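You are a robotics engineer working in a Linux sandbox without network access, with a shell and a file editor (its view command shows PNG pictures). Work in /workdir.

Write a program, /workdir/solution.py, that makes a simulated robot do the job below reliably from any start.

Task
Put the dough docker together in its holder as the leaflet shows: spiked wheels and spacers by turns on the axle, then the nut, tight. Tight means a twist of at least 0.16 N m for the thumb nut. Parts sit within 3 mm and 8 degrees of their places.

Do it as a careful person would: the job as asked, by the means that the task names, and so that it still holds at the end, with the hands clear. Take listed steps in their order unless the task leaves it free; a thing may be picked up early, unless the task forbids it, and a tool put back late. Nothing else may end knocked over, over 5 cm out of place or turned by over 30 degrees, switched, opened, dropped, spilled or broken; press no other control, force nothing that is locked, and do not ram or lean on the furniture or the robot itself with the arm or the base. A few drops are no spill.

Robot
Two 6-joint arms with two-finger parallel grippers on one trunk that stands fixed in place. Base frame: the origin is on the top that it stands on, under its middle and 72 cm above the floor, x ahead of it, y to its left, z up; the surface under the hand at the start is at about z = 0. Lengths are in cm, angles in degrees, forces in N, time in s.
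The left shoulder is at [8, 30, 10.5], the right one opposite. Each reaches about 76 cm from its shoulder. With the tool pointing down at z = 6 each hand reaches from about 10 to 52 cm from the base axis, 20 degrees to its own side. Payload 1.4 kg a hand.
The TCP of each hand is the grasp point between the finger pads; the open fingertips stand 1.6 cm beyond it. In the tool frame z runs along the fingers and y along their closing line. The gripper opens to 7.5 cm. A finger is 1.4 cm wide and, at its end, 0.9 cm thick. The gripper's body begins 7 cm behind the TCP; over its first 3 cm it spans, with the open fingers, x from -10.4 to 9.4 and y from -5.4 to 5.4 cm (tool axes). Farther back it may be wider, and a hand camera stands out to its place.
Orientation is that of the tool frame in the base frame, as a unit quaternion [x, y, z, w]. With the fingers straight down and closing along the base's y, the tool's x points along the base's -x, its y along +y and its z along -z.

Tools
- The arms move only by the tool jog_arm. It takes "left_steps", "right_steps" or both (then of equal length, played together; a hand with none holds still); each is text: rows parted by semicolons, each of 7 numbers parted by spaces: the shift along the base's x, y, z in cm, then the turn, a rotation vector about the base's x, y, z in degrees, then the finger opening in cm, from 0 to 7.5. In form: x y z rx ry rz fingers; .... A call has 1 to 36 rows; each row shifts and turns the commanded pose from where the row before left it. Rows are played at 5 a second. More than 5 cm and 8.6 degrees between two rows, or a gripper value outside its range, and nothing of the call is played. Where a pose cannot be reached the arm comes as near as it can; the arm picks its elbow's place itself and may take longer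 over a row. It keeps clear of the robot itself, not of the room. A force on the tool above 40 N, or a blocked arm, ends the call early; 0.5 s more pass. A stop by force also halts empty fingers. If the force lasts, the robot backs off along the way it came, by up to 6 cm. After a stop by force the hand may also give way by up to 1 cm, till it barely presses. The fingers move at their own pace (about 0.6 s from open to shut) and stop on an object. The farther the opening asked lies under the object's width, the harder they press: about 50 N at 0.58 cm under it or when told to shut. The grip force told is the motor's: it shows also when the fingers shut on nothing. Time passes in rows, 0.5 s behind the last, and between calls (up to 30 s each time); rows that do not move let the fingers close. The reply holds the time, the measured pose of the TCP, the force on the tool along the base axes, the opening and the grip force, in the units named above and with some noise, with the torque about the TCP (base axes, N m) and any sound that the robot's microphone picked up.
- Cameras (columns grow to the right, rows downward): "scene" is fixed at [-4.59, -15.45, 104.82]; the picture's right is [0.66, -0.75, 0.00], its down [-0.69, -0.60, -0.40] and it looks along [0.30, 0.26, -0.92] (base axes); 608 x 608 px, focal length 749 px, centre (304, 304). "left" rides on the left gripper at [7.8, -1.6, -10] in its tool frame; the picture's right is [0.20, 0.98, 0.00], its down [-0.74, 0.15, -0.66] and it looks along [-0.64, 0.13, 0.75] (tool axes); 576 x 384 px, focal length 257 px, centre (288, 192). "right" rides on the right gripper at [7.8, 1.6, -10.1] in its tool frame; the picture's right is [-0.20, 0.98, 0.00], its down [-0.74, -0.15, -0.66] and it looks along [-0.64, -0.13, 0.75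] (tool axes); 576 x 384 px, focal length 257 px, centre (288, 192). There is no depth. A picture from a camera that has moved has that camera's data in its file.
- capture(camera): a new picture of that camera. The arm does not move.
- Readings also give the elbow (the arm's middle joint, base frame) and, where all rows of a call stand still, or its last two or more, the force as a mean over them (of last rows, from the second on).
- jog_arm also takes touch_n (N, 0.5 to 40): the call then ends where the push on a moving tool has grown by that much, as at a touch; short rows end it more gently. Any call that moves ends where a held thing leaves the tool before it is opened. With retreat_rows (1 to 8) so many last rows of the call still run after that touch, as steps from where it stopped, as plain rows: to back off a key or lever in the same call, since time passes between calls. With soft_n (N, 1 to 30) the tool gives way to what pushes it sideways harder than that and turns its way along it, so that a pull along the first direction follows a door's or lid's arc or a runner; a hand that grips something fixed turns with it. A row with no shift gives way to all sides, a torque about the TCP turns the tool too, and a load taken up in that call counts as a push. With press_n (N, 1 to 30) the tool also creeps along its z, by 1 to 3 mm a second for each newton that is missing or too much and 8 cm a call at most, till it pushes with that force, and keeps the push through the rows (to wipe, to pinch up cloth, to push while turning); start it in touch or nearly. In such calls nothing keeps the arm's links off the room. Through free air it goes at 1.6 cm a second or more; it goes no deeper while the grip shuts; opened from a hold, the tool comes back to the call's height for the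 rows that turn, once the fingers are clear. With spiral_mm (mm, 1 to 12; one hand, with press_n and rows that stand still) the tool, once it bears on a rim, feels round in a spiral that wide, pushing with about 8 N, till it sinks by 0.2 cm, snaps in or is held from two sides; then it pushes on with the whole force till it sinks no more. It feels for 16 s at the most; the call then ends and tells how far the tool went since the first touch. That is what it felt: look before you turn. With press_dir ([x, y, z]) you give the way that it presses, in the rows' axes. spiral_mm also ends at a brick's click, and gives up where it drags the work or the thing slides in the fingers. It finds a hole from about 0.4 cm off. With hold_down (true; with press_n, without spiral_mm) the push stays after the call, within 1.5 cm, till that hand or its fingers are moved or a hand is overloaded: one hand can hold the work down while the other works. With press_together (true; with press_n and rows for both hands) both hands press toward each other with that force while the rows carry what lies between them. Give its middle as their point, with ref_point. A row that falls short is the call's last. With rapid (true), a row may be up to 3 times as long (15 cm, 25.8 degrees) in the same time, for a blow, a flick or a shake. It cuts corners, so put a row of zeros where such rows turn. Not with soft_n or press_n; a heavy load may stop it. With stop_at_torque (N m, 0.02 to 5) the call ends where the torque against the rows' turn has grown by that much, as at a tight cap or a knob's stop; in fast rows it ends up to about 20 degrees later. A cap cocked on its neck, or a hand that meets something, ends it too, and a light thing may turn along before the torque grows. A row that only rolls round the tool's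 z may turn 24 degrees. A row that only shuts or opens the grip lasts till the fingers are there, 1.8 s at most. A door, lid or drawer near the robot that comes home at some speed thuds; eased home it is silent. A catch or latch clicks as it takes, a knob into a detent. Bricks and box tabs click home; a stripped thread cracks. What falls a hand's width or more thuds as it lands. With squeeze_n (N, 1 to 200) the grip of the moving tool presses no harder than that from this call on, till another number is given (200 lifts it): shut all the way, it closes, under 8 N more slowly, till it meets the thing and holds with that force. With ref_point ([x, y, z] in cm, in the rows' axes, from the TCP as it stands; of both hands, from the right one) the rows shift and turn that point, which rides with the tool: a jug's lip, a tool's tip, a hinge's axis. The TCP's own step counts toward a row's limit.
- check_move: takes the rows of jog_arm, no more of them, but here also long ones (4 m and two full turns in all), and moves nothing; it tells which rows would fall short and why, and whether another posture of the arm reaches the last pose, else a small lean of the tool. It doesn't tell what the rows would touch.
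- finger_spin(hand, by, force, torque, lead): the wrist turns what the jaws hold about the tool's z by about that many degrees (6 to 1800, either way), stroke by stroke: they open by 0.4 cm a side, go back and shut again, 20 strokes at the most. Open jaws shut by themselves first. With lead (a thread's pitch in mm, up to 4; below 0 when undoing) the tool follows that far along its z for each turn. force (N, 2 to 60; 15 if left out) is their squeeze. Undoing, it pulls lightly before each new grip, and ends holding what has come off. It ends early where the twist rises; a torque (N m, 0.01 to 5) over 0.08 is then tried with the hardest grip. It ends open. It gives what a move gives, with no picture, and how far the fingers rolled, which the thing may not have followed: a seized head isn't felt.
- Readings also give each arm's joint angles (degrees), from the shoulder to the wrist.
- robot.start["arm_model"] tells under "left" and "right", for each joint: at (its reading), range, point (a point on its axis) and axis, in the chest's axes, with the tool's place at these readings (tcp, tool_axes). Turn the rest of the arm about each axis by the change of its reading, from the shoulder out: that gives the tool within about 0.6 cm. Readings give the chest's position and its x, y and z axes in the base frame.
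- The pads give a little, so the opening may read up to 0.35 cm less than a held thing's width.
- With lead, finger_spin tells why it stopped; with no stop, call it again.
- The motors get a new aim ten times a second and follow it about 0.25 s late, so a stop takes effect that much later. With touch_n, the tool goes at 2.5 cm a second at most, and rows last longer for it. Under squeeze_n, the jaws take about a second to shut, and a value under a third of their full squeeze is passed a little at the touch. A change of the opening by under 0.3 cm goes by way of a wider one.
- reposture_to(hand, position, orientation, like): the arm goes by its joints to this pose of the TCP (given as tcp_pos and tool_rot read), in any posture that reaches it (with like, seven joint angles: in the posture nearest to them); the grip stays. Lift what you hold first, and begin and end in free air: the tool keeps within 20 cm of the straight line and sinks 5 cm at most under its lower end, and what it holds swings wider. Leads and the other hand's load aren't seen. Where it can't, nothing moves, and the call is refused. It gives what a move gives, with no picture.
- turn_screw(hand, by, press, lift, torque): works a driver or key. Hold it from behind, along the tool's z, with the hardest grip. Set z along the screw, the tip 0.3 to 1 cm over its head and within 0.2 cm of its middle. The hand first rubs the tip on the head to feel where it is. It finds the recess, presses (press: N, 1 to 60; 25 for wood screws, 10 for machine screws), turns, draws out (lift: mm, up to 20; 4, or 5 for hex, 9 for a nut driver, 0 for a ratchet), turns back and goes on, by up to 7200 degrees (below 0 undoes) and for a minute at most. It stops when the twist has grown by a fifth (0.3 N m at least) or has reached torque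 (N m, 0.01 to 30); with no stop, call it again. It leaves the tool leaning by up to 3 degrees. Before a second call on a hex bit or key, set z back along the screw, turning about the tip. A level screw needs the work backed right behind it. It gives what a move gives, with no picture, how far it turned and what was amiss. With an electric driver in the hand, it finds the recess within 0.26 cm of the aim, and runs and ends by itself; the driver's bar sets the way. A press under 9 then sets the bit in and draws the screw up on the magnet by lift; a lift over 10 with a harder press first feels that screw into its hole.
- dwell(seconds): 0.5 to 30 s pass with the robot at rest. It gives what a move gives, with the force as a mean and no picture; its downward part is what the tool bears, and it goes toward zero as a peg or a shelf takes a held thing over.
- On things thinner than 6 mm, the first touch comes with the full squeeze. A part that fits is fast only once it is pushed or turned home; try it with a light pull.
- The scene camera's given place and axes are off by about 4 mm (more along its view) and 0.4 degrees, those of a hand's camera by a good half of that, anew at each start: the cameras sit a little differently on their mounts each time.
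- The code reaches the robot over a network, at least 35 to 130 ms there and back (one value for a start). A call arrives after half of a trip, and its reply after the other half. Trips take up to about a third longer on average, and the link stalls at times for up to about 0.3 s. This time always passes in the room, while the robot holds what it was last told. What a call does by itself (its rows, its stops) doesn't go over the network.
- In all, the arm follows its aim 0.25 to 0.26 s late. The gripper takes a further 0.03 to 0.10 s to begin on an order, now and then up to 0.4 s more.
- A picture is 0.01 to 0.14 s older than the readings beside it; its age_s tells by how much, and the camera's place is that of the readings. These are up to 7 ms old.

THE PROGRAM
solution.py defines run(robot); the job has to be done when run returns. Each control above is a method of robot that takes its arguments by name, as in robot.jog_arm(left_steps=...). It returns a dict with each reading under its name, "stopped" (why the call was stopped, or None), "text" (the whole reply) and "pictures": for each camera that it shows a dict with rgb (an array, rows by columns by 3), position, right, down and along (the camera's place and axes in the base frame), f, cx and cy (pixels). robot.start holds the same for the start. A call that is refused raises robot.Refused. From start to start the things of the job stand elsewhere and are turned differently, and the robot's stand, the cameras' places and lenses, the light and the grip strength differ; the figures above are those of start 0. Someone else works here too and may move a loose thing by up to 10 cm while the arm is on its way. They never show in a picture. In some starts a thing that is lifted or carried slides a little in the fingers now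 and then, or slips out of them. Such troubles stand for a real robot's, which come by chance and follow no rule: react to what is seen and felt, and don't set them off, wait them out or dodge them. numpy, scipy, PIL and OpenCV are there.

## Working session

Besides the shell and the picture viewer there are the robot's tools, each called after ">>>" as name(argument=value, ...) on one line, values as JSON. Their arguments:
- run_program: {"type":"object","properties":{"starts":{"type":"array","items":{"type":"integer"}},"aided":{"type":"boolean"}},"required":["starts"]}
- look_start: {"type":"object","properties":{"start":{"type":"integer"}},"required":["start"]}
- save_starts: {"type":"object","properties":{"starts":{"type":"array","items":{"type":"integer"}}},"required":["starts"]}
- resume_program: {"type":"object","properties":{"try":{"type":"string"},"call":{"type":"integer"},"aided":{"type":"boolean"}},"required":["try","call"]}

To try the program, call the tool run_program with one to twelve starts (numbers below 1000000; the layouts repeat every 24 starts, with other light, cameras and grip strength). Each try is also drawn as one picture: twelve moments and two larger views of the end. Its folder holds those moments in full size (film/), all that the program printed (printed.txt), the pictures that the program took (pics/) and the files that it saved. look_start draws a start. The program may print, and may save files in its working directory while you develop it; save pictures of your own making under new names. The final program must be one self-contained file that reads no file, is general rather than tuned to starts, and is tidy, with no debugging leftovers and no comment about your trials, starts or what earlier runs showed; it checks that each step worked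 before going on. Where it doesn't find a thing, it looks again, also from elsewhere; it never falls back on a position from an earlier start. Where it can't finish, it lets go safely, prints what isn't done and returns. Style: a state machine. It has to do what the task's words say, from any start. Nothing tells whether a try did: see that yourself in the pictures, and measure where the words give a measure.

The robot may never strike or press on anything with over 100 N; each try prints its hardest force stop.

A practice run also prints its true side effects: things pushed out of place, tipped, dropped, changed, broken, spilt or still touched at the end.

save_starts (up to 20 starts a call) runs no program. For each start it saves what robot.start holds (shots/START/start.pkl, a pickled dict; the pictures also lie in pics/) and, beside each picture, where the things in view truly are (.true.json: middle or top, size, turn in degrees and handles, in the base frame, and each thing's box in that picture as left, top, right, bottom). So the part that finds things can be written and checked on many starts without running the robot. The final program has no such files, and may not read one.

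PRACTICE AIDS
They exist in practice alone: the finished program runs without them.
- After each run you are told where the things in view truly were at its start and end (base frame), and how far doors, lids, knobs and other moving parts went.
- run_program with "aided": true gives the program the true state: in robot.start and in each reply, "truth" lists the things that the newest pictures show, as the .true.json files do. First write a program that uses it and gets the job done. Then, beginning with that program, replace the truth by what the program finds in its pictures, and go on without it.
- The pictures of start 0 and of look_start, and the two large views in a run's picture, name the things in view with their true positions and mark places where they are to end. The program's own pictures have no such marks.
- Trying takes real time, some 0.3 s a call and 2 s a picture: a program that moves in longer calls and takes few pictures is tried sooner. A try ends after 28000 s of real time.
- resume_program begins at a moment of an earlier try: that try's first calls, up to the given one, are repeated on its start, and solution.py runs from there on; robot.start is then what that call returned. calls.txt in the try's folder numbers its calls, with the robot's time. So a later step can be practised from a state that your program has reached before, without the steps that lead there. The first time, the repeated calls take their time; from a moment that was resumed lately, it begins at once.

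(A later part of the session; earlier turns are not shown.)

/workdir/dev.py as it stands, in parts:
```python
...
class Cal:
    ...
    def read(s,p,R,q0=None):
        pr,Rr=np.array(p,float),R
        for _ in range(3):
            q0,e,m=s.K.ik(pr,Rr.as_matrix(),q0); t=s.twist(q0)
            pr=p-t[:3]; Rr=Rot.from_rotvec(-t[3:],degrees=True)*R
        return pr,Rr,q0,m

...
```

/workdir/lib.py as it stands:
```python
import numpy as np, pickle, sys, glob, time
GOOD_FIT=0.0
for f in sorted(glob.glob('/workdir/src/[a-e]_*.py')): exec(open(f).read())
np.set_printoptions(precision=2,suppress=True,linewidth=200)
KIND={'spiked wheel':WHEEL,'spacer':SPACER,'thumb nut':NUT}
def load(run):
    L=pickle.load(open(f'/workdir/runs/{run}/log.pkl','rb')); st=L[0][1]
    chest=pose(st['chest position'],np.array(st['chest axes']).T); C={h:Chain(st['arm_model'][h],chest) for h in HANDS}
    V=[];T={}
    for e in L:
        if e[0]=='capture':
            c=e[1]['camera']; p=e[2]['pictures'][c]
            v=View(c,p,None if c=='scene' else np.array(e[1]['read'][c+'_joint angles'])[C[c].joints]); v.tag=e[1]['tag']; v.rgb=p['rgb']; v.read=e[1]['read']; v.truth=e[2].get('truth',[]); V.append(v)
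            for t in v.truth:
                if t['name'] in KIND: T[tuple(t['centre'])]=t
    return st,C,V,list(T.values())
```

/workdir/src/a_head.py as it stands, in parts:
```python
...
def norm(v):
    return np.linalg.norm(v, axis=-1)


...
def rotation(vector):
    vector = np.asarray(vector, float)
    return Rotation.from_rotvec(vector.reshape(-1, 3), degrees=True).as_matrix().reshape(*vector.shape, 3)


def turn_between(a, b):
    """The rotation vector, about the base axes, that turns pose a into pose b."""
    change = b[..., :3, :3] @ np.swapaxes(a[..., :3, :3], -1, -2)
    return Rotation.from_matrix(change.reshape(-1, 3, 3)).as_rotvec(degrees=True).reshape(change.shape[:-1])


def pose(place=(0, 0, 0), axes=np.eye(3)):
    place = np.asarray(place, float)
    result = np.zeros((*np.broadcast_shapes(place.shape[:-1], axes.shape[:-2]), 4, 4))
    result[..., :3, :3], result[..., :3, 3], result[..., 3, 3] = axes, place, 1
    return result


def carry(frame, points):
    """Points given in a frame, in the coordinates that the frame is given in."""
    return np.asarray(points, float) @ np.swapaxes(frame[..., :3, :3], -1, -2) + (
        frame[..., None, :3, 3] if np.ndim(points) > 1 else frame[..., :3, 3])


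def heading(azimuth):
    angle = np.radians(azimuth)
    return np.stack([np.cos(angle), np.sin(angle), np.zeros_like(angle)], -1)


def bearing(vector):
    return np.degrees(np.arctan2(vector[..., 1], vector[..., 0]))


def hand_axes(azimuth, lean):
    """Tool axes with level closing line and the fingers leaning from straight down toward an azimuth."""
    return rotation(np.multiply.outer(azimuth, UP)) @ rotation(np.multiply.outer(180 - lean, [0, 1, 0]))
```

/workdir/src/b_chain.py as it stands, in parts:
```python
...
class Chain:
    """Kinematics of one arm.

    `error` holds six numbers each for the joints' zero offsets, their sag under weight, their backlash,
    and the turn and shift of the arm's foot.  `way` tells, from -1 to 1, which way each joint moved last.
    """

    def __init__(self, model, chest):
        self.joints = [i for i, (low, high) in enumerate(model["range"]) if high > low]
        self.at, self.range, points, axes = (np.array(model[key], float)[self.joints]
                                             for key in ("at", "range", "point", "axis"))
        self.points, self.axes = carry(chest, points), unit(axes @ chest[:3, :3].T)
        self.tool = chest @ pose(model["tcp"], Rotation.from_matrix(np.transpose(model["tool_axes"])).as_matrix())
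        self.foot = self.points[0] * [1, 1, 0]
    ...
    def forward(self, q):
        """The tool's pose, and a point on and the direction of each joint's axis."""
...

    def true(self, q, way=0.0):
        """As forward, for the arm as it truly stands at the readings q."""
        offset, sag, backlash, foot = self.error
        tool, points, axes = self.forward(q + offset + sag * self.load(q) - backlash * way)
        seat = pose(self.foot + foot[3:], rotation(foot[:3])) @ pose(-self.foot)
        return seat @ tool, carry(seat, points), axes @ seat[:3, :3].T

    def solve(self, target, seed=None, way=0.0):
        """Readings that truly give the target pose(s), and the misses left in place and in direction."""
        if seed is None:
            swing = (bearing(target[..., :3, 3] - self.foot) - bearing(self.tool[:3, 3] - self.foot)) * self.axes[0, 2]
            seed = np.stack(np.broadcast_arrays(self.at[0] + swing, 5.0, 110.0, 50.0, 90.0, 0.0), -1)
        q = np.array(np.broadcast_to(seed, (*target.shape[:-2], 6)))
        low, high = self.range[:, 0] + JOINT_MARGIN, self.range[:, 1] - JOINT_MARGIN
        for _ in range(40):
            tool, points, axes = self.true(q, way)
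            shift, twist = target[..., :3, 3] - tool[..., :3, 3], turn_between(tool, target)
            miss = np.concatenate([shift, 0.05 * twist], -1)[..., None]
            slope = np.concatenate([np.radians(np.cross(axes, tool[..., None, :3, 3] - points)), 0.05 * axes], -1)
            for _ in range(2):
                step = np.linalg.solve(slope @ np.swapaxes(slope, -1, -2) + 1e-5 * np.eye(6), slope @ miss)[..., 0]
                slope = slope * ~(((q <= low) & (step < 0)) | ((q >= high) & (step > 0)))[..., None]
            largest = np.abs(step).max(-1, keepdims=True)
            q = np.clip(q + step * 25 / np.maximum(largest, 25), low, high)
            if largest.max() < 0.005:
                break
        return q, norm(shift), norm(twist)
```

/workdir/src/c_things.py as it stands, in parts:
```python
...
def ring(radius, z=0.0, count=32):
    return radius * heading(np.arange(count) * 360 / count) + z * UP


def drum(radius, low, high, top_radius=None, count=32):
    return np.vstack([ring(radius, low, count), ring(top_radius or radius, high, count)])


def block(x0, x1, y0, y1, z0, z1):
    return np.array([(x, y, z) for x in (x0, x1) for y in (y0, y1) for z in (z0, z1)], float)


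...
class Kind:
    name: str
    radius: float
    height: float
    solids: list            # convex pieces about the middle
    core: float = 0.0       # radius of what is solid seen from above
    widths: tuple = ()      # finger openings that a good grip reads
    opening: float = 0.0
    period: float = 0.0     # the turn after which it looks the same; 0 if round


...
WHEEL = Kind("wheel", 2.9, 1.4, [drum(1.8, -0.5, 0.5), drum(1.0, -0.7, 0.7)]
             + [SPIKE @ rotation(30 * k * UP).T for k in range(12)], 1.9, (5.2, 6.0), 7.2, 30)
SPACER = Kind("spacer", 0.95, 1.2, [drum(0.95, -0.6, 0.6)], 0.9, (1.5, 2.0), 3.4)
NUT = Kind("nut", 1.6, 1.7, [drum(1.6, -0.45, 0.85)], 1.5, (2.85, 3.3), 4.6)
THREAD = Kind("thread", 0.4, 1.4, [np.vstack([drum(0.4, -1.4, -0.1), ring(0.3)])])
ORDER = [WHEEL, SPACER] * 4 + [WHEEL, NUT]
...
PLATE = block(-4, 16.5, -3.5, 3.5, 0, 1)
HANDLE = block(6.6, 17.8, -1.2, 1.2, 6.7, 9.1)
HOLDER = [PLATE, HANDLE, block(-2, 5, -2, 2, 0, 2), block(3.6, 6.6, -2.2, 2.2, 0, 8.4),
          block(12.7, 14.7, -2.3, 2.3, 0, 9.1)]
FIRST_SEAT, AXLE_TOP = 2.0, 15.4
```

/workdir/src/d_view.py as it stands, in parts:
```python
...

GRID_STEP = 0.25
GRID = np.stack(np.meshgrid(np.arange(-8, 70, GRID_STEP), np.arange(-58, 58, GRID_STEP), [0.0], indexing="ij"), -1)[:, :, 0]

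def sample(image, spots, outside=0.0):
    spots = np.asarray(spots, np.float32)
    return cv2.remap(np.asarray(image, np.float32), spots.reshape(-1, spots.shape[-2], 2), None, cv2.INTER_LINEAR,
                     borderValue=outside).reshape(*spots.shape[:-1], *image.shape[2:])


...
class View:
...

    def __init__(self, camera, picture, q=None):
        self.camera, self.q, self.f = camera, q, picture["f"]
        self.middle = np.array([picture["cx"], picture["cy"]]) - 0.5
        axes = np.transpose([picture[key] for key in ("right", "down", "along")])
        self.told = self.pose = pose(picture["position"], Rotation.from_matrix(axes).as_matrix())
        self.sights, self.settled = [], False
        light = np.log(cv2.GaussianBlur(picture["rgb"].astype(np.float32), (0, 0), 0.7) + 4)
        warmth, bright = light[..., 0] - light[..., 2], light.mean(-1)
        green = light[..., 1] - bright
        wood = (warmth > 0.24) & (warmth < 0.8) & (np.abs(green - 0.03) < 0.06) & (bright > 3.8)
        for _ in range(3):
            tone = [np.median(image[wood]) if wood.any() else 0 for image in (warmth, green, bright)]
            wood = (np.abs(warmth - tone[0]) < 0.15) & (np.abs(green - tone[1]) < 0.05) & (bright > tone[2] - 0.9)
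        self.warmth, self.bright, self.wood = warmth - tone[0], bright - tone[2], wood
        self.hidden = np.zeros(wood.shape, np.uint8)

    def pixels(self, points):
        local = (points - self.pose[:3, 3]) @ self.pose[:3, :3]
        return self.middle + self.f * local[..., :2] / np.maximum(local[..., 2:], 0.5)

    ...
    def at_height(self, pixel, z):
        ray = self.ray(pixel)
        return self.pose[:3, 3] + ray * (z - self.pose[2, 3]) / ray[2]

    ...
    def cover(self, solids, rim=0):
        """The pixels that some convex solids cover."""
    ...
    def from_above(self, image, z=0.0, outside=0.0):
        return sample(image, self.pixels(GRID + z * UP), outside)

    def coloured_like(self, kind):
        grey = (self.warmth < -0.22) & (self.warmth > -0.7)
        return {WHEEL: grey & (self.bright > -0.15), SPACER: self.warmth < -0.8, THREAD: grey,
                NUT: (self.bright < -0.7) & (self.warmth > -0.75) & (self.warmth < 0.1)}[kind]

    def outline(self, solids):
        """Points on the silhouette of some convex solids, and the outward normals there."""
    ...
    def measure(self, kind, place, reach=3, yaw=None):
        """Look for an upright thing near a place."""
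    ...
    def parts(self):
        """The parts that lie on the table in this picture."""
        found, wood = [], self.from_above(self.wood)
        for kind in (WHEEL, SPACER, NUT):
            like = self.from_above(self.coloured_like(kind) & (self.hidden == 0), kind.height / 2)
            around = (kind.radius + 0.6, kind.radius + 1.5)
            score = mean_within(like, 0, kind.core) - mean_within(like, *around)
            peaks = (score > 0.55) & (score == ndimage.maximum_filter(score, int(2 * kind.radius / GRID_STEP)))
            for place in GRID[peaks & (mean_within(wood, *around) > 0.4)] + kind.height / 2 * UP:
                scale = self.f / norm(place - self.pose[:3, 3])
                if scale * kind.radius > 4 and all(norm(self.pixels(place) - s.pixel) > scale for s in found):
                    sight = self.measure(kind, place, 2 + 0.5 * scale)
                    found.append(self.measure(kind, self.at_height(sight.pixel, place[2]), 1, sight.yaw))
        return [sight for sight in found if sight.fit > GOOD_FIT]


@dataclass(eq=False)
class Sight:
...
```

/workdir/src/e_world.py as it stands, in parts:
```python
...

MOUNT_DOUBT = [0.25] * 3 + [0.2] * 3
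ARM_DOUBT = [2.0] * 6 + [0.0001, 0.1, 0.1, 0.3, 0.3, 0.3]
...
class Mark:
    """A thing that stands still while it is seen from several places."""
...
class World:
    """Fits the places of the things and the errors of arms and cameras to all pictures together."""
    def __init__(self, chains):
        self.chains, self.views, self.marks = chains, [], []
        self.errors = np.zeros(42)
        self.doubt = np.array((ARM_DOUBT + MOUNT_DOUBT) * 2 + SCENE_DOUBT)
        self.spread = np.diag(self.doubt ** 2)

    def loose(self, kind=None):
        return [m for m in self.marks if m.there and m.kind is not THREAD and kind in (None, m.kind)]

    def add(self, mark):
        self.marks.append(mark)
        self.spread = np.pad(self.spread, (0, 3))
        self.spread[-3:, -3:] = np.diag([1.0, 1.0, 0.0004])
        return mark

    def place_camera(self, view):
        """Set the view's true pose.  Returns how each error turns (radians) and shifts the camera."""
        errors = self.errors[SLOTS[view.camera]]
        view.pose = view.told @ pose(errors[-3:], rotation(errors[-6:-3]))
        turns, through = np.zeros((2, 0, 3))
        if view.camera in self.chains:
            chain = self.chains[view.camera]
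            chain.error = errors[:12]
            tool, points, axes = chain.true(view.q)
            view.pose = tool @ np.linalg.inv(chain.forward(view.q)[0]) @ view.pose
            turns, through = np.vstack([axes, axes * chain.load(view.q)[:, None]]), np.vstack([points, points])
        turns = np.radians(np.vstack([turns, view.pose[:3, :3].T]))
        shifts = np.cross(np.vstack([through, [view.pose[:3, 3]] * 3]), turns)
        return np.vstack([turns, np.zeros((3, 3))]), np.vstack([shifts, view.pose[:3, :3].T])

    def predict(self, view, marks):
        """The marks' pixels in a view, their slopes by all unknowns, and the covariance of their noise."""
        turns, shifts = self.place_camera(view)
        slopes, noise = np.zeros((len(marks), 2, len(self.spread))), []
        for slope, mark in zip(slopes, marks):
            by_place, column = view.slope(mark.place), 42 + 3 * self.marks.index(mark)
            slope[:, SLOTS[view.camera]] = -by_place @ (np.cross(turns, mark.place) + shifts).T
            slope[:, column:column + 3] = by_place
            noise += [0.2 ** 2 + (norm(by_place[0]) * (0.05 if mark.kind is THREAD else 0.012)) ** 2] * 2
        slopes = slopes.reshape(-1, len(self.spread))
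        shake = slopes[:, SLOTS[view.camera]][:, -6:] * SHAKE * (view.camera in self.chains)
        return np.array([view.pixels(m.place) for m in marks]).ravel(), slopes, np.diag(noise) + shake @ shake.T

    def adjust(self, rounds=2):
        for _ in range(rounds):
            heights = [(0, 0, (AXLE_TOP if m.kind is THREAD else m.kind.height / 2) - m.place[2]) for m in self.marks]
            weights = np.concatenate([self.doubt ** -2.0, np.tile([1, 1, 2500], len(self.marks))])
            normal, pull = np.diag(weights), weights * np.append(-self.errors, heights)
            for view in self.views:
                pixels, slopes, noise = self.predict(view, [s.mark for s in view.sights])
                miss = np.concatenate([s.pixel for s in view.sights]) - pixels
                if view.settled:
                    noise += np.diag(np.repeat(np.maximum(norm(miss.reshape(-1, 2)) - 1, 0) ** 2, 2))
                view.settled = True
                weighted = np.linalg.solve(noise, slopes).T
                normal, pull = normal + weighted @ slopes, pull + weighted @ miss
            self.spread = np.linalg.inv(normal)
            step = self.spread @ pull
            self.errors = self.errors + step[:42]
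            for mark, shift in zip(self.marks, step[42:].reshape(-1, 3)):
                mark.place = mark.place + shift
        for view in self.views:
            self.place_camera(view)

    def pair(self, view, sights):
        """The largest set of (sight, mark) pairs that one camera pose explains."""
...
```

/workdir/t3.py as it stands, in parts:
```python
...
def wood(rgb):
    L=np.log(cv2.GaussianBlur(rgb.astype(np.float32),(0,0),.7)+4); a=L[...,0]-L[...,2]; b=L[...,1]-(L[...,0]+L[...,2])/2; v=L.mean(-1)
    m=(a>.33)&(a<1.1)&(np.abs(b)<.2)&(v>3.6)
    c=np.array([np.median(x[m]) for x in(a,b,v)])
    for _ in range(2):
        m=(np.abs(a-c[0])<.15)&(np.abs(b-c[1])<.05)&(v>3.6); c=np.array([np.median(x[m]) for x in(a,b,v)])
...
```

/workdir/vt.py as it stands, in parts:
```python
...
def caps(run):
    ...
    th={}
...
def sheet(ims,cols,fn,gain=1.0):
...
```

```bash
cd /workdir && python - <<'E'
s=open('src/e_world.py').read()
old=s[s.index('MOUNT_DOUBT'):s.index('@dataclass')]
s=s.replace(old,'''# How far off each unknown may be: zero offsets, sag, backlash, the foot, and the camera's mount.
ARM_DOUBT = [1, 1, 1, 2.5, 2.5, 2.5] + [0.001, 0.1, 0.1, 0.3, 0.3, 0.3] + [0.12, 0.05, 0.05, 0.05, 0.1, 0.05] \\
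    + [0.4, 1.2, 0.2, 0.8, 0.3, 0.35] + [0.25] * 3 + [0.2] * 3
SCENE_DOUBT = [0.5] * 3 + [0.5, 0.5, 0.8]
SHAKE = np.array([0.06, 0.05, 0.05, 0.05, 0.06, 0.05])      # what the joints have of their own in one picture
SLOTS = {"left": slice(0, 30), "right": slice(30, 60), "scene": slice(60, 66)}


''')
s=s.replace('''        self.errors = np.zeros(42)
        self.doubt = np.array((ARM_DOUBT + MOUNT_DOUBT) * 2 + SCENE_DOUBT)
''','''        self.doubt = np.array(ARM_DOUBT * 2 + SCENE_DOUBT)
        self.errors = np.zeros_like(self.doubt)
''')
old=s[s.index("        turns, through = np.zeros((2, 0, 3))"):s.index("    def predict")]
s=s.replace(old,'''        turns, shifts = [], []

        def hinge(axes, through):
            turns.append(np.radians(axes))
            shifts.append(np.cross(through, np.radians(axes)))

        def free(frame):
            hinge(frame[:3, :3].T, frame[:3, 3])
            turns.append(np.zeros((3, 3)))
            shifts.append(frame[:3, :3].T)

        if view.camera in self.chains:
            chain = self.chains[view.camera]
            chain.error = errors[:24].reshape(4, 6)
            view.tool, points, axes = chain.true(view.q, view.way)
            view.pose = view.tool @ np.linalg.inv(chain.forward(view.q)[0]) @ view.pose
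            for share in (np.ones(6), chain.load(view.q), -view.way):
                hinge(axes * share[:, None], points)
            free(pose(chain.foot))
        free(view.pose)
        return np.vstack(turns), np.vstack(shifts)

''')
s=s.replace("42 + 3 * self.marks.index(mark)","len(self.errors) + 3 * self.marks.index(mark)")
s=s.replace("[:, -6:] * SHAKE","[:, :6] * SHAKE")
s=s.replace('''            step = self.spread @ pull
            self.errors = self.errors + step[:42]
            for mark, shift in zip(self.marks, step[42:].reshape(-1, 3)):''','''            change, shifts = np.split(self.spread @ pull, [len(self.errors)])
            self.errors = self.errors + change
            for mark, shift in zip(self.marks, shifts.reshape(-1, 3)):''')
open('src/e_world.py','w').write(s)
s=open('src/d_view.py').read()
s=s.replace('''    def __init__(self, camera, picture, q=None):
        self.camera, self.q, self.f = camera, q, picture["f"]''','''    def __init__(self, camera, picture, q=None, way=None):
        self.camera, self.q, self.way, self.tool, self.f = camera, q, way, None, picture["f"]''')
open('src/d_view.py','w').write(s)
s=open('src/c_things.py').read()
s+='''

def hand_solids(opening):
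    """Convex pieces of a gripper, in its tool frame."""
    blade = [(0.6, 1.7, 0.45), (-0.7, 1.7, 0.45), (0.7, 0.8, 0.9), (1.3, -6.2, 2.6), (-5.5, -6.2, 2.6), (-5.5, -3.3, 1.6)]
    heel = [(-5.5, -3.3, 1.6), (-9.3, -5.0, 1.6), (-9.4, -7.0, 2.0), (-5.5, -7.0, 2.6)]
    fingers = [np.array([(x, side * (opening / 2 + y), z) for x, z, thick in piece for y in (0, thick)])
               for piece in (blade, heel) for side in (-1, 1)]
    return fingers + [block(-9.4, 0.8, -4.8, 4.8, -8.7, -6.2), block(-7.2, -1.6, -2.8, 2.8, -16, -8.7)]
'''
open('src/c_things.py','w').write(s)
s=open('lib.py').read()
s=s.replace("np.array(e[1]['read'][c+'_joint angles'])[C[c].joints]);","np.array(e[1]['read'][c+'_joint angles'])[C[c].joints],np.zeros(6));")
open('lib.py','w').write(s)
E
cat > t9.py <<'E'
from lib import *
from vt import sheet
ims=[]
for run,idx in (('013_start0',(1,4,32)),('015_start0',(4,)),('016_start4',(2,7))):
    st,C,V,T=load(run); W=World(C)
    for i in idx:
        v=V[i]; W.place_camera(v); m=v.cover([carry(v.tool,s) for s in hand_solids(v.read[v.camera+'_grip_width'])])
        im=v.rgb.copy(); e=m-cv2.erode(m,np.ones((3,3),np.uint8)); im[e>0]=(0,255,0); ims.append(im)
sheet(ims,2,'v/a.png',1.3)
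E
python t9.py
```

```text
(no output)
```

View /workdir/v/a.png

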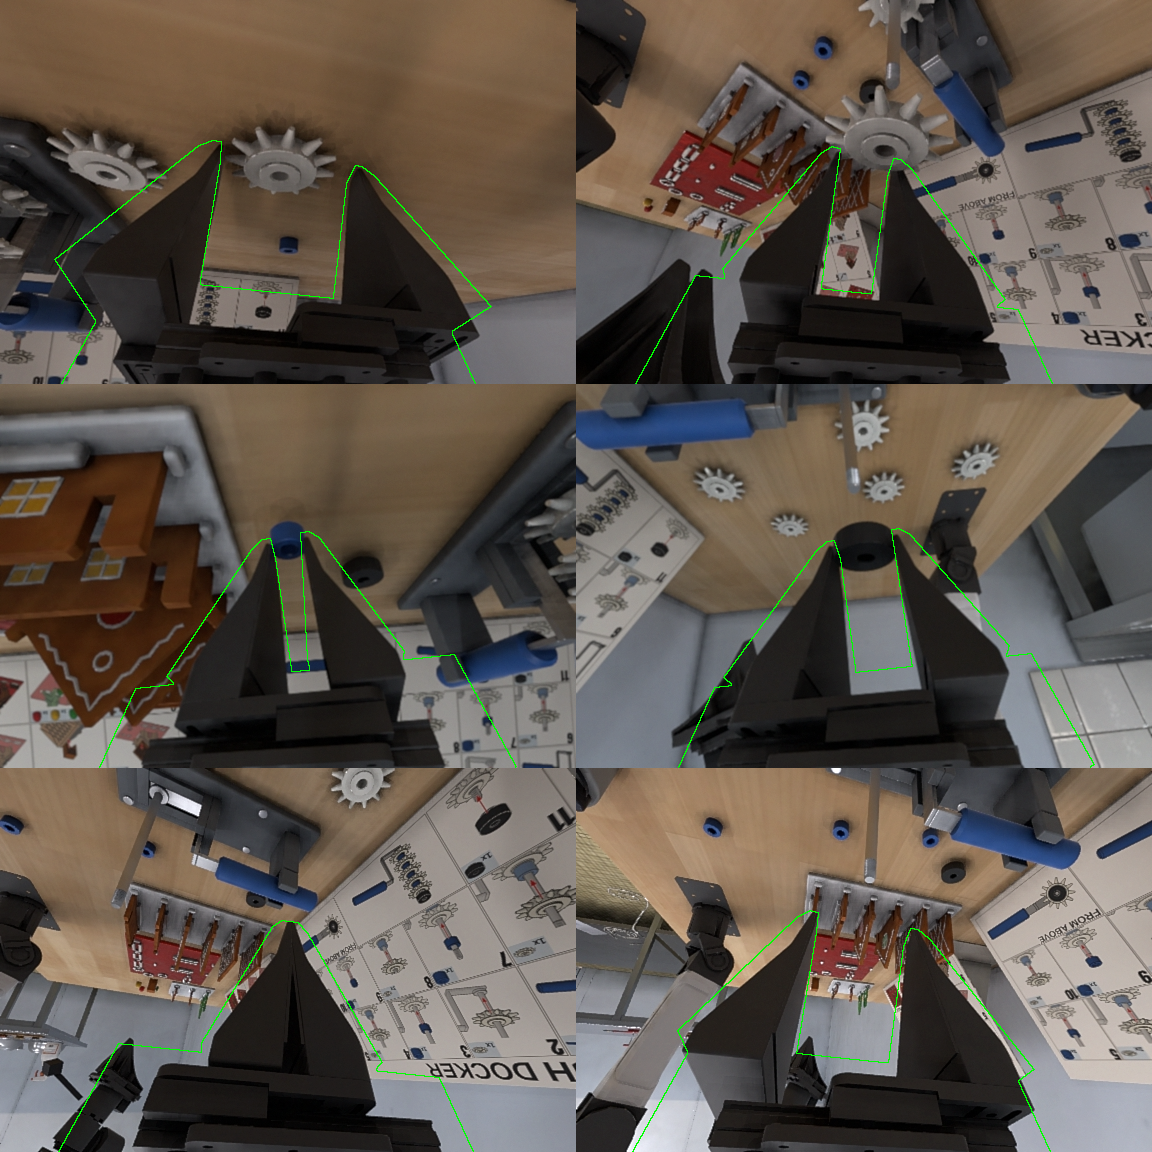

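```bash
cd /workdir && python - <<'E'
s=open('src/b_chain.py').read()
s=s.replace('''    and the turn and shift of the arm's foot.  `way` tells, from -1 to 1, which way each joint moved last.
''','''    and the turn and shift of the arm's foot.
''')
s=s.replace('''    def true(self, q, way=0.0):
        """As forward, for the arm as it truly stands at the readings q."""
        offset, sag, backlash, foot = self.error
        tool, points, axes = self.forward(q + offset + sag * self.load(q) - backlash * way)''','''    def less_backlash(self, reading, way):
        """The joints' angles; `way` tells, from -1 to 1, which way each moved last."""
        return reading - self.error[2] * way

    def true(self, q):
        """As forward, for the arm as it truly stands."""
        offset, sag, _, foot = self.error
        tool, points, axes = self.forward(q + offset + sag * self.load(q))''')
s=s.replace("def solve(self, target, seed=None, way=0.0):","def solve(self, target, seed=None):").replace("self.true(q, way)","self.true(q)")
s=s.replace('"""Readings that truly give','"""Angles that truly give')
open('src/b_chain.py','w').write(s)
s=open('src/e_world.py').read()
s=s.replace("chain.true(view.q, view.way)","chain.true(chain.less_backlash(view.q, view.way))")
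s+='''
    def include(self, view, sights):
        view.sights, view.settled = view.sights + sights, False
        if view.sights and view not in self.views:
            self.views.append(view)
        self.adjust()

    def absorb(self, view):
        """Bring the marks up to date with a picture of the table."""
        sights = view.parts()
        pairs = self.pair(view, sights)
        for sight, mark in pairs:
            sight.mark = mark
        self.include(view, [sight for sight, _ in pairs])
        for sight, mark in pairs:
            sight.pixel = view.measure(mark.kind, view.at_height(sight.pixel, mark.place[2]), 1, sight.yaw).pixel
            mark.yaw, mark.sightings = sight.yaw, mark.sightings + 1
        fresh = []
        if view.camera == "scene" or sum(v.camera == view.camera for v in self.views) > 2:
            fresh = [sight for sight in sights if not sight.mark and sight.fit > sight.kind.sure_fit]
            missed = [mark for mark in self.loose() if all(mark is not m for _, m in pairs)]
            for sight in fresh:
                sight.mark = self.add(Mark(sight.kind, view.at_height(sight.pixel, sight.kind.height / 2), sight.yaw))
            for mark in missed:
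                spots = view.pixels(mark.place + ring(0.6 * mark.kind.core))
                replaced = any(norm(s.mark.place - mark.place) < s.kind.radius + mark.kind.core for s in fresh)
                mark.there = not replaced and sample(view.wood & (view.hidden == 0), spots).mean() < 0.8
        self.include(view, fresh)
'''
open('src/e_world.py','w').write(s)
s=open('src/d_view.py').read()
s=s.replace("        return [sight for sight in found if sight.fit > GOOD_FIT]","        return [sight for sight in found if sight.fit > FAIR_FIT]")
s=s.replace("GRID_STEP = 0.25\n","FAIR_FIT = 0.6          # how well a silhouette must fit to be taken for a thing that is expected there\nGRID_STEP = 0.25\n")
open('src/d_view.py','w').write(s)
s=open('src/c_things.py').read()
s=s.replace('''    opening: float = 0.0
''','''    opening: float = 0.0
    sure_fit: float = 0.0   # how well its silhouette must fit where it is not expected
''')
s=s.replace("1.9, (5.2, 6.0), 7.2, 30)","1.9, (5.2, 6.0), 7.2, 0.7, 30)").replace("(1.5, 2.0), 3.4)","(1.5, 2.0), 3.4, 0.8)").replace("(2.85, 3.3), 4.6)","(2.85, 3.3), 4.6, 0.83)")
s=s.replace("FIRST_SEAT, AXLE_TOP = 2.0, 15.4\n","SEATS = 2.0 + np.cumsum([0] + [kind.height for kind in ORDER])      # where each part's underside belongs\nAXLE_TOP = 15.4\n")
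open('src/c_things.py','w').write(s)
E
cat > src/f_room.py <<'E'


# ---------------------------------------------------------------- room for the hands

def box_distance(points, box):
    """Level distance from a box's footprint, below zero inside it."""
    out = np.maximum(box.min(0)[:2] - points[..., :2], points[..., :2] - box.max(0)[:2])
    return norm(np.maximum(out, 0)) + np.minimum(out.max(-1), 0)


def on_map(cells, points, outside):
    return sample(cells, (points[..., 1::-1] - GRID[0, 0, 1::-1]) / GRID_STEP, outside)


def hand_points(opening):
    """Points all over a gripper and its camera, in the tool frame."""
    solids = hand_solids(opening) + [block(7, 9.6, -2.9, 2.9, -12, -9), block(0, 7, -1, 1, -12.5, -11),
                                     block(-14, -8, -3, 3, -18, -13)]
    shares = np.linspace(0, 0.5, 4)[:, None, None, None]
    points = np.vstack([(solid + shares * (solid[:, None] - solid)).reshape(-1, 3) for solid in solids])
    return points[np.unique(np.round(points / [0.7, 0.4, 0.7]), axis=0, return_index=True)[1]]


class Room:
    """The holder's place, and what else the hands must keep clear of."""

    def __init__(self, world):
        self.world, self.views, self.holder, self.stack_top = world, [], None, 0.0
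        feet = [chain.foot for chain in world.chains.values()]
        self.plates = [foot + block(-3.6, 3.6, -10, 10, 0, 0.8) for foot in feet]
        self.posts = [(foot, 5.0, 14.0) for foot in feet] + [(np.zeros(3), 5.3, 4.0), (np.zeros(3), 3.5, 60.0)]
        self.bare = self.unknown_distance = None

    def solids(self):
        """Convex pieces of the robot's stand and of the holder."""
        return self.plates + [place + drum(radius, 0, min(top, 14)) for place, radius, top in self.posts] \
            + ([] if self.holder is None else [carry(self.holder, box) for box in HOLDER])

    def find_bare_table(self):
        seen = [view.from_above(cv2.erode(np.uint8(view.wood & (view.hidden == 0)), None)) for view in self.views]
        self.bare = ndimage.binary_opening(np.max(seen, 0) > 0.5, iterations=2)

    def find_holder(self):
        """Find a plate among bare wood with a blue handle over it."""
        self.find_bare_table()
        height = HANDLE[:, 2].mean()
        blue, seen = (sum(view.from_above(image(view), height) for view in self.views)
                      for image in (lambda v: v.coloured_like(SPACER), lambda v: np.ones(v.wood.shape)))
        maps = ((blue / np.maximum(seen, 1), HANDLE), (np.float32(~self.bare), PLATE))
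        steps = np.arange(-80, 81) * GRID_STEP
        around = np.stack(np.meshgrid(steps, steps, [0.0], indexing="ij"), -1)[:, :, 0]

        def trial(yaw):
            score = 0
            for cells, box in maps:
                distance = box_distance(around @ rotation(yaw * UP), box)
                inside, band = distance < 0, (distance > 0) & (distance < 1.5)
                score = score + cv2.filter2D(cells, -1, np.float32(inside / inside.sum() - band / band.sum()))
            return score.max(), yaw, GRID.reshape(-1, 3)[score.argmax()]

        rough = max(map(trial, np.arange(0, 360, 10.0)), key=lambda t: t[0])[1]
        score, yaw, place = max(map(trial, rough + np.arange(-6, 6.1)), key=lambda t: t[0])
        note("holder", score, yaw, place)  #dev
        self.holder = pose(place, rotation(yaw * UP)) if score > 0.8 else None

    def find_obstacles(self):
        """Whatever is neither bare table nor a known thing is an obstacle of unknown height."""
        self.find_bare_table()
        known = self.known_gaps(GRID, self.world.marks) < 1.2
        unknown = ndimage.binary_opening(~(self.bare | known), iterations=2)
        self.unknown_distance = GRID_STEP * (ndimage.distance_transform_edt(~unknown)
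                                             - ndimage.distance_transform_edt(unknown))

    def known_gaps(self, points, marks):
        """How far points are from the robot's stand, the holder, the stack and some loose parts."""
        local, axle = carry(np.linalg.inv(self.holder), points), self.holder[:3, 3]
        posts = self.posts + [(axle, 0.6, AXLE_TOP), (axle, WHEEL.radius, self.stack_top)] \
            + [(m.place, m.kind.radius, m.kind.height) for m in marks if m.kind is not THREAD]
        sides = [(box_distance(points, box), box[:, 2].max()) for box in self.plates] \
            + [(box_distance(local, box), box[:, 2].max()) for box in HOLDER] \
            + [(norm((points - place)[..., :2]) - radius, top) for place, radius, top in posts]
        return np.min([np.maximum(side, points[..., 2] - top) for side, top in sides], 0)

    def clearance(self, tools, opening, target=None):
        """About how many cm a hand has to spare at these poses; the taller an obstacle would have to be, the less it counts."""
        local = hand_points(opening)
        points, margin = carry(tools, local), 0.06 * norm(local - [0, 0, 1.7])
        known = self.known_gaps(points, [mark for mark in self.world.loose() if mark is not target])
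        side = on_map(self.unknown_distance, points, 10.0)
        low, high, tall = (np.min(np.maximum(side, points[..., 2] - top) - margin, -1) for top in (6, 11, 40))
        return np.minimum(np.min(known - margin, -1), low).clip(max=1.5) + 0.4 * high.clip(max=1) + 0.1 * tall.clip(max=1)
E
cat > src/g_arm.py <<'E'


# ---------------------------------------------------------------- moving an arm

TRAVEL_HEIGHT = 21.5
FRICTION_LAG = np.array([0.4, 0.6, 0.6, 0.55, 0.55, 0.5])       # first guess of how far each joint trails its aim
LEAD_IN = np.array([1.5, 0, 0, 0, 2.0, 2.0])    # the joints that a descent leaves still come from this far off


class Setback(Exception):
    """A step did not work."""


def shifted(frame, shift):
    return pose(frame[..., :3, 3] + shift, frame[..., :3, :3])


def at_travel_height(frame):
    return shifted(frame, (TRAVEL_HEIGHT - frame[2, 3]) * UP)


class Arm:
    """Moves one arm along paths of joint angles, each aim leading by the lag that it has learnt."""

    def __init__(self, robot, hand):
        start = robot.start
        self.robot, self.hand, self.side = robot, hand, 1 if hand == "left" else -1
        self.chain = Chain(start["arm_model"][hand], pose(start["chest position"], np.transpose(start["chest axes"])))
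        self.lag, self.way = np.array([-FRICTION_LAG, FRICTION_LAG]), np.zeros(6)
        self.read(start)
        self.aim, self.opening, self.parked = self.reading, min(self.width, 7.5), False

    def read(self, reply):
        """Take the joint readings, refined by the finer reading of the TCP."""
        self.width, self.torque = reply[f"{self.hand}_grip_width"], reply[f"{self.hand}_torque"][2]
        self.force = reply[f"{self.hand}_wrist_force"]  #dev
        q = np.array(reply[f"{self.hand}_joint angles"])[self.chain.joints]
        tool, points, axes = self.chain.forward(q)
        slope = np.radians(np.cross(axes, tool[:3, 3] - points))
        miss = reply[f"{self.hand}_tcp_pos"] - tool[:3, 3]
        self.reading = q + slope @ np.linalg.solve(slope.T @ slope + 1e-3 * np.eye(3), miss)

    @property
    def angles(self):
        return self.chain.less_backlash(self.reading, self.way)

    @property
    def pose(self):
        return self.chain.true(self.angles)[0]

    def solve(self, target):
        return self.chain.solve(target)[0]

    def reaches(self, targets):
        q, shift, twist = self.chain.solve(targets)
        return (shift < 0.03) & (twist < 0.3) & np.all(q - LEAD_IN > self.chain.range[:, 0] + 1, -1)

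    def path(self, goals, pace=1.0):
        """Eased steps through some joint angles, with the TCP's radius, bearing and height changing evenly."""
        steps = [self.angles]
        for goal in goals:
            ends = np.array([steps[-1], goal])
            tools = self.chain.true(ends)[0]
            span = tools[:, :3, 3] - self.chain.foot
            polar = np.stack([norm(span[:, :2]), bearing(span), span[:, 2]], -1)
            length = max(norm(span[1] - span[0]) / 2.0, norm(turn_between(*tools)) / 4, np.ptp(ends, axis=0).max() / 5)
            share = (1 - np.cos(np.linspace(0, np.pi, int(length / pace) + 3)[1:, None])) / 2
            seeds, (radius, swing, height) = ends[0] + share * (ends[1] - ends[0]), (polar[0] + share * (polar[1] - polar[0])).T
            places = self.chain.foot + radius[:, None] * heading(swing) + height[:, None] * UP
            steps.extend(self.chain.solve(pose(places, self.chain.true(seeds)[0][:, :3, :3]), seeds)[0])
        return np.array(steps[1:])

    def rows(self, aims):
        tools = self.chain.forward(np.vstack([self.aim, aims]))[0]
        rows = np.c_[np.diff(tools[:, :3, 3], axis=0), turn_between(tools[:-1], tools[1:]), [self.opening] * len(aims)]
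        return {f"{self.hand}_steps": "; ".join(" ".join(f"{value:.4f}" for value in row) for row in rows)}

    def allowed(self, goals):
        """Whether the robot would go through these joint angles without falling short."""
        path = self.path(goals, pace=2.0)
        try:
            reply = self.robot.check_move(**self.rows(path[::-(len(path) // 36 + 1)][::-1]))
        except self.robot.Refused:
            return False
        self.verdict = reply["text"]  #dev
        return "fall short" not in reply["text"]

    def play(self, aims, **options):
        """Send the aims.  Returns why the call was stopped, if it was."""
        self.parked = False
        for first in range(0, len(aims), 36):
            batch = aims[first:first + 36]
            reply = self.robot.jog_arm(**self.rows(batch), **options)
            self.read(reply)
            self.aim = batch[-1]
            if reply["stopped"] or "out of reach" in reply["text"]:
                self.aim = self.reading
                note("STOP", self.hand, reply["stopped"], [l for l in reply["text"].split("\n") if not l.startswith(("time", "left_", "right_", "chest"))])  #dev
                return reply["stopped"] or "a pose was out of reach"
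        return None

    def follow(self, path, learn=True, **options):
        aims, last = [], self.angles
        lead, swept = self.aim - last, np.zeros(6)
        for q in path:
            step, last = q - last, q
            lead = lead + (np.where(step > 0, self.lag[1], self.lag[0]) - lead) * np.minimum(abs(step) / 0.25, 1)
            swept = np.clip(swept + step, -1, 1)
            self.way = np.clip(self.way + step / 0.15, -1, 1)
            aims.append(q + lead)
        stop = self.play(np.array(aims), **options)
        if learn and not stop:
            for lag, moved in zip(self.lag, (swept < -0.4, swept > 0.4)):
                lag += 0.6 * moved * (np.clip(self.aim - self.angles, -1.8, 1.8) - lag)
        return stop

    def move(self, *goals, pace=1.0, **options):
        stop = self.follow(self.path(goals, pace), **options)
        if stop:
            raise Setback(f"the {self.hand} arm was stopped: {stop}")

    def shift(self, shift, **options):
        self.move(self.chain.solve(shifted(self.pose, shift), self.angles)[0], **options)

    def grip(self, opening, **options):
        self.opening = opening
        self.play(np.tile(self.aim, (4, 1)), **options)

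    def route(self, target):
        """Goals that lead up to the travel height and over to a pose's place."""
        rise = [self.chain.solve(at_travel_height(self.pose), self.angles)[0]] * bool(self.pose[2, 3] < TRAVEL_HEIGHT - 1)
        return rise + [self.solve(at_travel_height(target))]

    def descent(self, target):
        """Goals that come down on a pose with each joint always from the same side."""
        return [self.solve(shifted(target, 1.8 * UP)) - LEAD_IN, self.solve(target)]

    def settle(self, target, tolerance):
        for _ in range(4):
            miss = (target - self.pose)[:3, 3]
            note("   settle", miss, turn_between(self.pose, target), self.aim - self.angles)  #dev
            if norm(miss[:2]) < tolerance and abs(miss[2]) < 0.4:
                break
            self.move(*self.descent(target))

    def park(self):
        if not self.parked:
            self.move(*self.route(pose((28, 44 * self.side, 0), hand_axes(32 * self.side, 28))))
            self.parked = True
E
sed -i 's/\[a-e\]_/[a-f]_/; s/^GOOD_FIT=0.0$/note=print/' lib.py
cat > t9.py <<'E'
from lib import *
from vt import sheet
ims=[]; ims2=[]
for s in (4,10,16,23,7,2):
    st,C,V,T=load(f'016_start{s}'); W=World(C); R=Room(W); t0=time.time()
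    rk=[t for v in V for t in v.truth if t['name']=='large panel holder'][0]['centre']; ax=np.array([rk[0]-8.3,rk[1]+27,15.4])
    tip=None
    for v in V:
        if v.tag=='hover': continue
        W.place_camera(v)
        v.hidden=v.cover(R.solids()+([carry(v.tool,q) for q in hand_solids(v.read[v.camera+'_grip_width'])] if v.camera!='scene' else []),2)
        W.absorb(v); R.views.append(v)
        if v.tag=='axle':
            if tip is None:
                R.find_holder(); tip=W.add(Mark(THREAD,R.holder[:3,3]+15.4*UP))
            h=v.hidden; v.hidden=h*0
            g=v.measure(THREAD,tip.place,14 if not tip.sightings else 6); v.hidden=h; print('   tip',v.camera,'%.2f'%g.fit,g.pixel-v.pixels(tip.place),end=' ')
            c=g.pixel.round().astype(int); im=cv2.resize(np.pad(v.rgb,((40,40),(40,40),(0,0)))[c[1]:c[1]+80,c[0]+10:c[0]+70],None,fx=3,fy=3,interpolation=cv2.INTER_CUBIC)
            pts,_=v.outline([THREAD.solids[0]+tip.place]); pts=(pts+g.pixel-v.pixels(tip.place)-c+[30.5,40.5])*3
            for p in pts[::2]: im[int(p[1]),int(p[0])]=(0,255,0)
            ims2.append(im)
            if g.fit>.6: g.mark=tip; tip.sightings+=1; W.include(v,[g]); print(tip.place-ax,g.pixel-v.pixels(tip.place))
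            else: print()
    print(s,time.time()-t0,ax,[(m.kind.name[0],m.sightings,m.there) for m in W.marks])
    for m in W.marks:
        d=min(norm(np.array(t['centre'])-m.place) for t in T)
        if d>1.2 and m.kind is not THREAD: print('  false?',m.kind.name,m.place,m.there,m.sightings)
    t0=time.time(); R.find_holder(); R.find_obstacles(); print(time.time()-t0)
    im=V[0].from_above(V[0].rgb).copy(); im[R.unknown_distance<0]=im[R.unknown_distance<0]*.4+[120,0,120]; im[np.abs(R.known_gaps(GRID,W.loose()))<.13]=(0,255,0); ims.append(im[::-1,::-1])
sheet(ims,2,'v/a.png',1.2); sheet(ims2,6,'v/b.png',1.2)
E
python t9.py
```

```text
holder 1.4946803 0.0 [28.5   6.75  0.  ]
   tip left 0.91 [-3.3  -4.46] [ 0.14  0.03 -0.  ] [ 0.99 -0.37]
   tip left 0.79 [-2.36 -0.3 ] [ 0.06 -0.1  -0.  ] [-0.23  0.03]
   tip left 0.31 [3.   1.24] 
   tip right 0.38 [-0.48 -0.42] 
   tip right 0.92 [-4.64 -1.06] [ 0.16  0.   -0.01] [-2.54 -0.82]
   tip right 0.93 [-2.88 -3.12] [ 0.19 -0.02 -0.02] [-1.43 -1.77]
4 17.043477535247803 [28.   7.  15.4] [('w', 6, np.True_), ('w', 9, np.True_), ('w', 6, np.True_), ('w', 10, np.True_), ('w', 10, np.True_), ('s', 6, np.True_), ('s', 8, np.True_), ('s', 14, np.True_), ('s', 12, np.True_), ('n', 14, np.True_), ('t', 4, True)]
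holder 1.457805 0.0 [28.5  7.   0. ]
3.718231201171875
holder 1.5766413 0.0 [28.5   6.75  0.  ]
   tip left 0.81 [-3.48 -5.82] [ 0.12  0.17 -0.  ] [ 0.67 -0.44]
   tip left 0.71 [-3.58  0.3 ] [ 0.09 -0.08 -0.  ] [-0.35  0.15]
   tip left 0.61 [7.14 7.14] [0.07 0.19 0.  ] [3.39 5.42]
   tip right 0.49 [-2.82  1.06] 
   tip right 0.87 [-4.88 -0.64] [-0.45 -0.04 -0.01] [-2.52 -0.4 ]
   tip right 0.93 [-2.46 -2.82] [-0.43 -0.06 -0.02] [-1.25 -1.68]
10 16.777572870254517 [28.   7.  15.4] [('w', 7, np.True_), ('w', 8, np.True_), ('w', 11, np.True_), ('w', 8, np.True_), ('w', 9, np.True_), ('s', 7, np.True_), ('s', 11, np.True_), ('s', 13, np.True_), ('s', 12, np.True_), ('n', 13, np.True_), ('t', 5, True)]
holder 1.4685392 0.0 [28.  7.  0.]
3.144200325012207
holder 1.6067723 0.0 [23.75  2.25  0.  ]
   tip left 0.91 [-2.94 -1.06] [ 0.53  0.26 -0.  ] [ 0.81 -0.59]
   tip left 0.91 [-1.88 -0.24] [ 0.47  0.14 -0.  ] [-0.42  0.11]
   tip left 0.62 [7.14 4.94] [0.5  0.38 0.01] [3.25 3.31]
   tip right 0.58 [-0.18  0.3 ] 
   tip right 0.91 [-2. -1.] [ 0.1   0.04 -0.01] [-0.92 -0.42]
   tip right 0.73 [-0.94 -1.64] [ 0.11  0.03 -0.01] [-0.7 -1.3]
16 16.028658390045166 [23.   2.  15.4] [('w', 3, np.True_), ('w', 6, np.True_), ('w', 7, np.True_), ('w', 9, np.True_), ('w', 9, np.True_), ('s', 6, np.True_), ('s', 6, np.True_), ('s', 11, np.True_), ('s', 13, np.True_), ('n', 13, np.True_), ('t', 5, True)]
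holder 1.552642 0.0 [23.5  2.   0. ]
3.433220624923706
holder 1.6420815 0.0 [27.75  7.5   0.  ]
   tip left 0.84 [-2.94 -1.7 ] [-0.51  0.6  -0.  ] [ 1.02 -0.04]
   tip left 0.69 [-2.94 -1.06] [-0.5   0.43 -0.  ] [-0.88 -0.63]
   tip left 0.57 [7.14 6.36] 
   tip right 0.37 [1.18 0.48] 
   tip right 0.83 [-1.76 -1.24] [-0.37  0.07 -0.01] [ 0.08 -0.86]
   tip right 0.91 [-1.06 -1.76] [-0.3   0.07 -0.01] [-0.74 -1.38]
23 19.122293710708618 [28.   7.  15.4] [('w', 6, np.True_), ('w', 5, np.True_), ('w', 6, np.True_), ('w', 9, np.True_), ('w', 8, np.True_), ('s', 10, np.True_), ('s', 11, np.True_), ('s', 14, np.True_), ('s', 13, np.True_), ('n', 12, np.True_), ('t', 4, True)]
holder 1.5439215 0.0 [28.    7.25  0.  ]
3.665364980697632
holder 1.2816455 0.0 [27.5  6.5  0. ]
   tip left 0.75 [-1.82 -2.94] [-0.72 -0.22 -0.  ] [0.42 0.39]
   tip left 0.67 [-0.3   1.12] [-0.58 -0.27  0.  ] [-0.03  0.61]
   tip left 0.55 [7.14 7.14] 
   tip right 0.27 [-0.06 -1.06] 
   tip right 0.91 [-3.7 -1.7] [-0.14  0.1  -0.01] [-2.71 -1.27]
   tip right 0.92 [-1.36 -3.36] [-0.11  0.05 -0.02] [-0.77 -1.95]
7 17.188399076461792 [28.   7.  15.4] [('s', 13, np.True_), ('s', 15, np.True_), ('n', 14, np.True_), ('w', 7, np.True_), ('s', 6, np.True_), ('s', 9, np.True_), ('w', 7, np.True_), ('w', 7, np.True_), ('w', 7, np.True_), ('w', 9, np.True_), ('t', 4, True)]
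holder 1.3433602 0.0 [28.25  7.    0.  ]
3.0523526668548584
holder 1.6078374 0.0 [27.75  7.    0.  ]
   tip left 0.78 [-2.12 -3.82] [-0.49  0.28 -0.  ] [ 0.63 -0.39]
   tip left 0.90 [-3.12  0.54] [-0.47  0.16 -0.  ] [-0.29  0.07]
   tip left 0.56 [7.14 7.14] 
   tip right 0.30 [ 0.94 -7.14] 
   tip right 0.81 [-6.24  0.7 ] [-0.45  0.24 -0.01] [-3.12  0.62]
   tip right 0.80 [-4.64 -3.06] [-0.36  0.21 -0.01] [-2.01 -1.64]
2 18.268194675445557 [28.   7.  15.4] [('w', 4, np.True_), ('w', 5, np.True_), ('w', 9, np.True_), ('w', 10, np.True_), ('w', 10, np.True_), ('s', 12, np.True_), ('n', 12, np.True_), ('s', 4, np.True_), ('s', 8, np.True_), ('s', 5, np.True_), ('t', 4, True)]
holder 1.5288825 0.0 [28.  7.  0.]
2.6348578929901123
```

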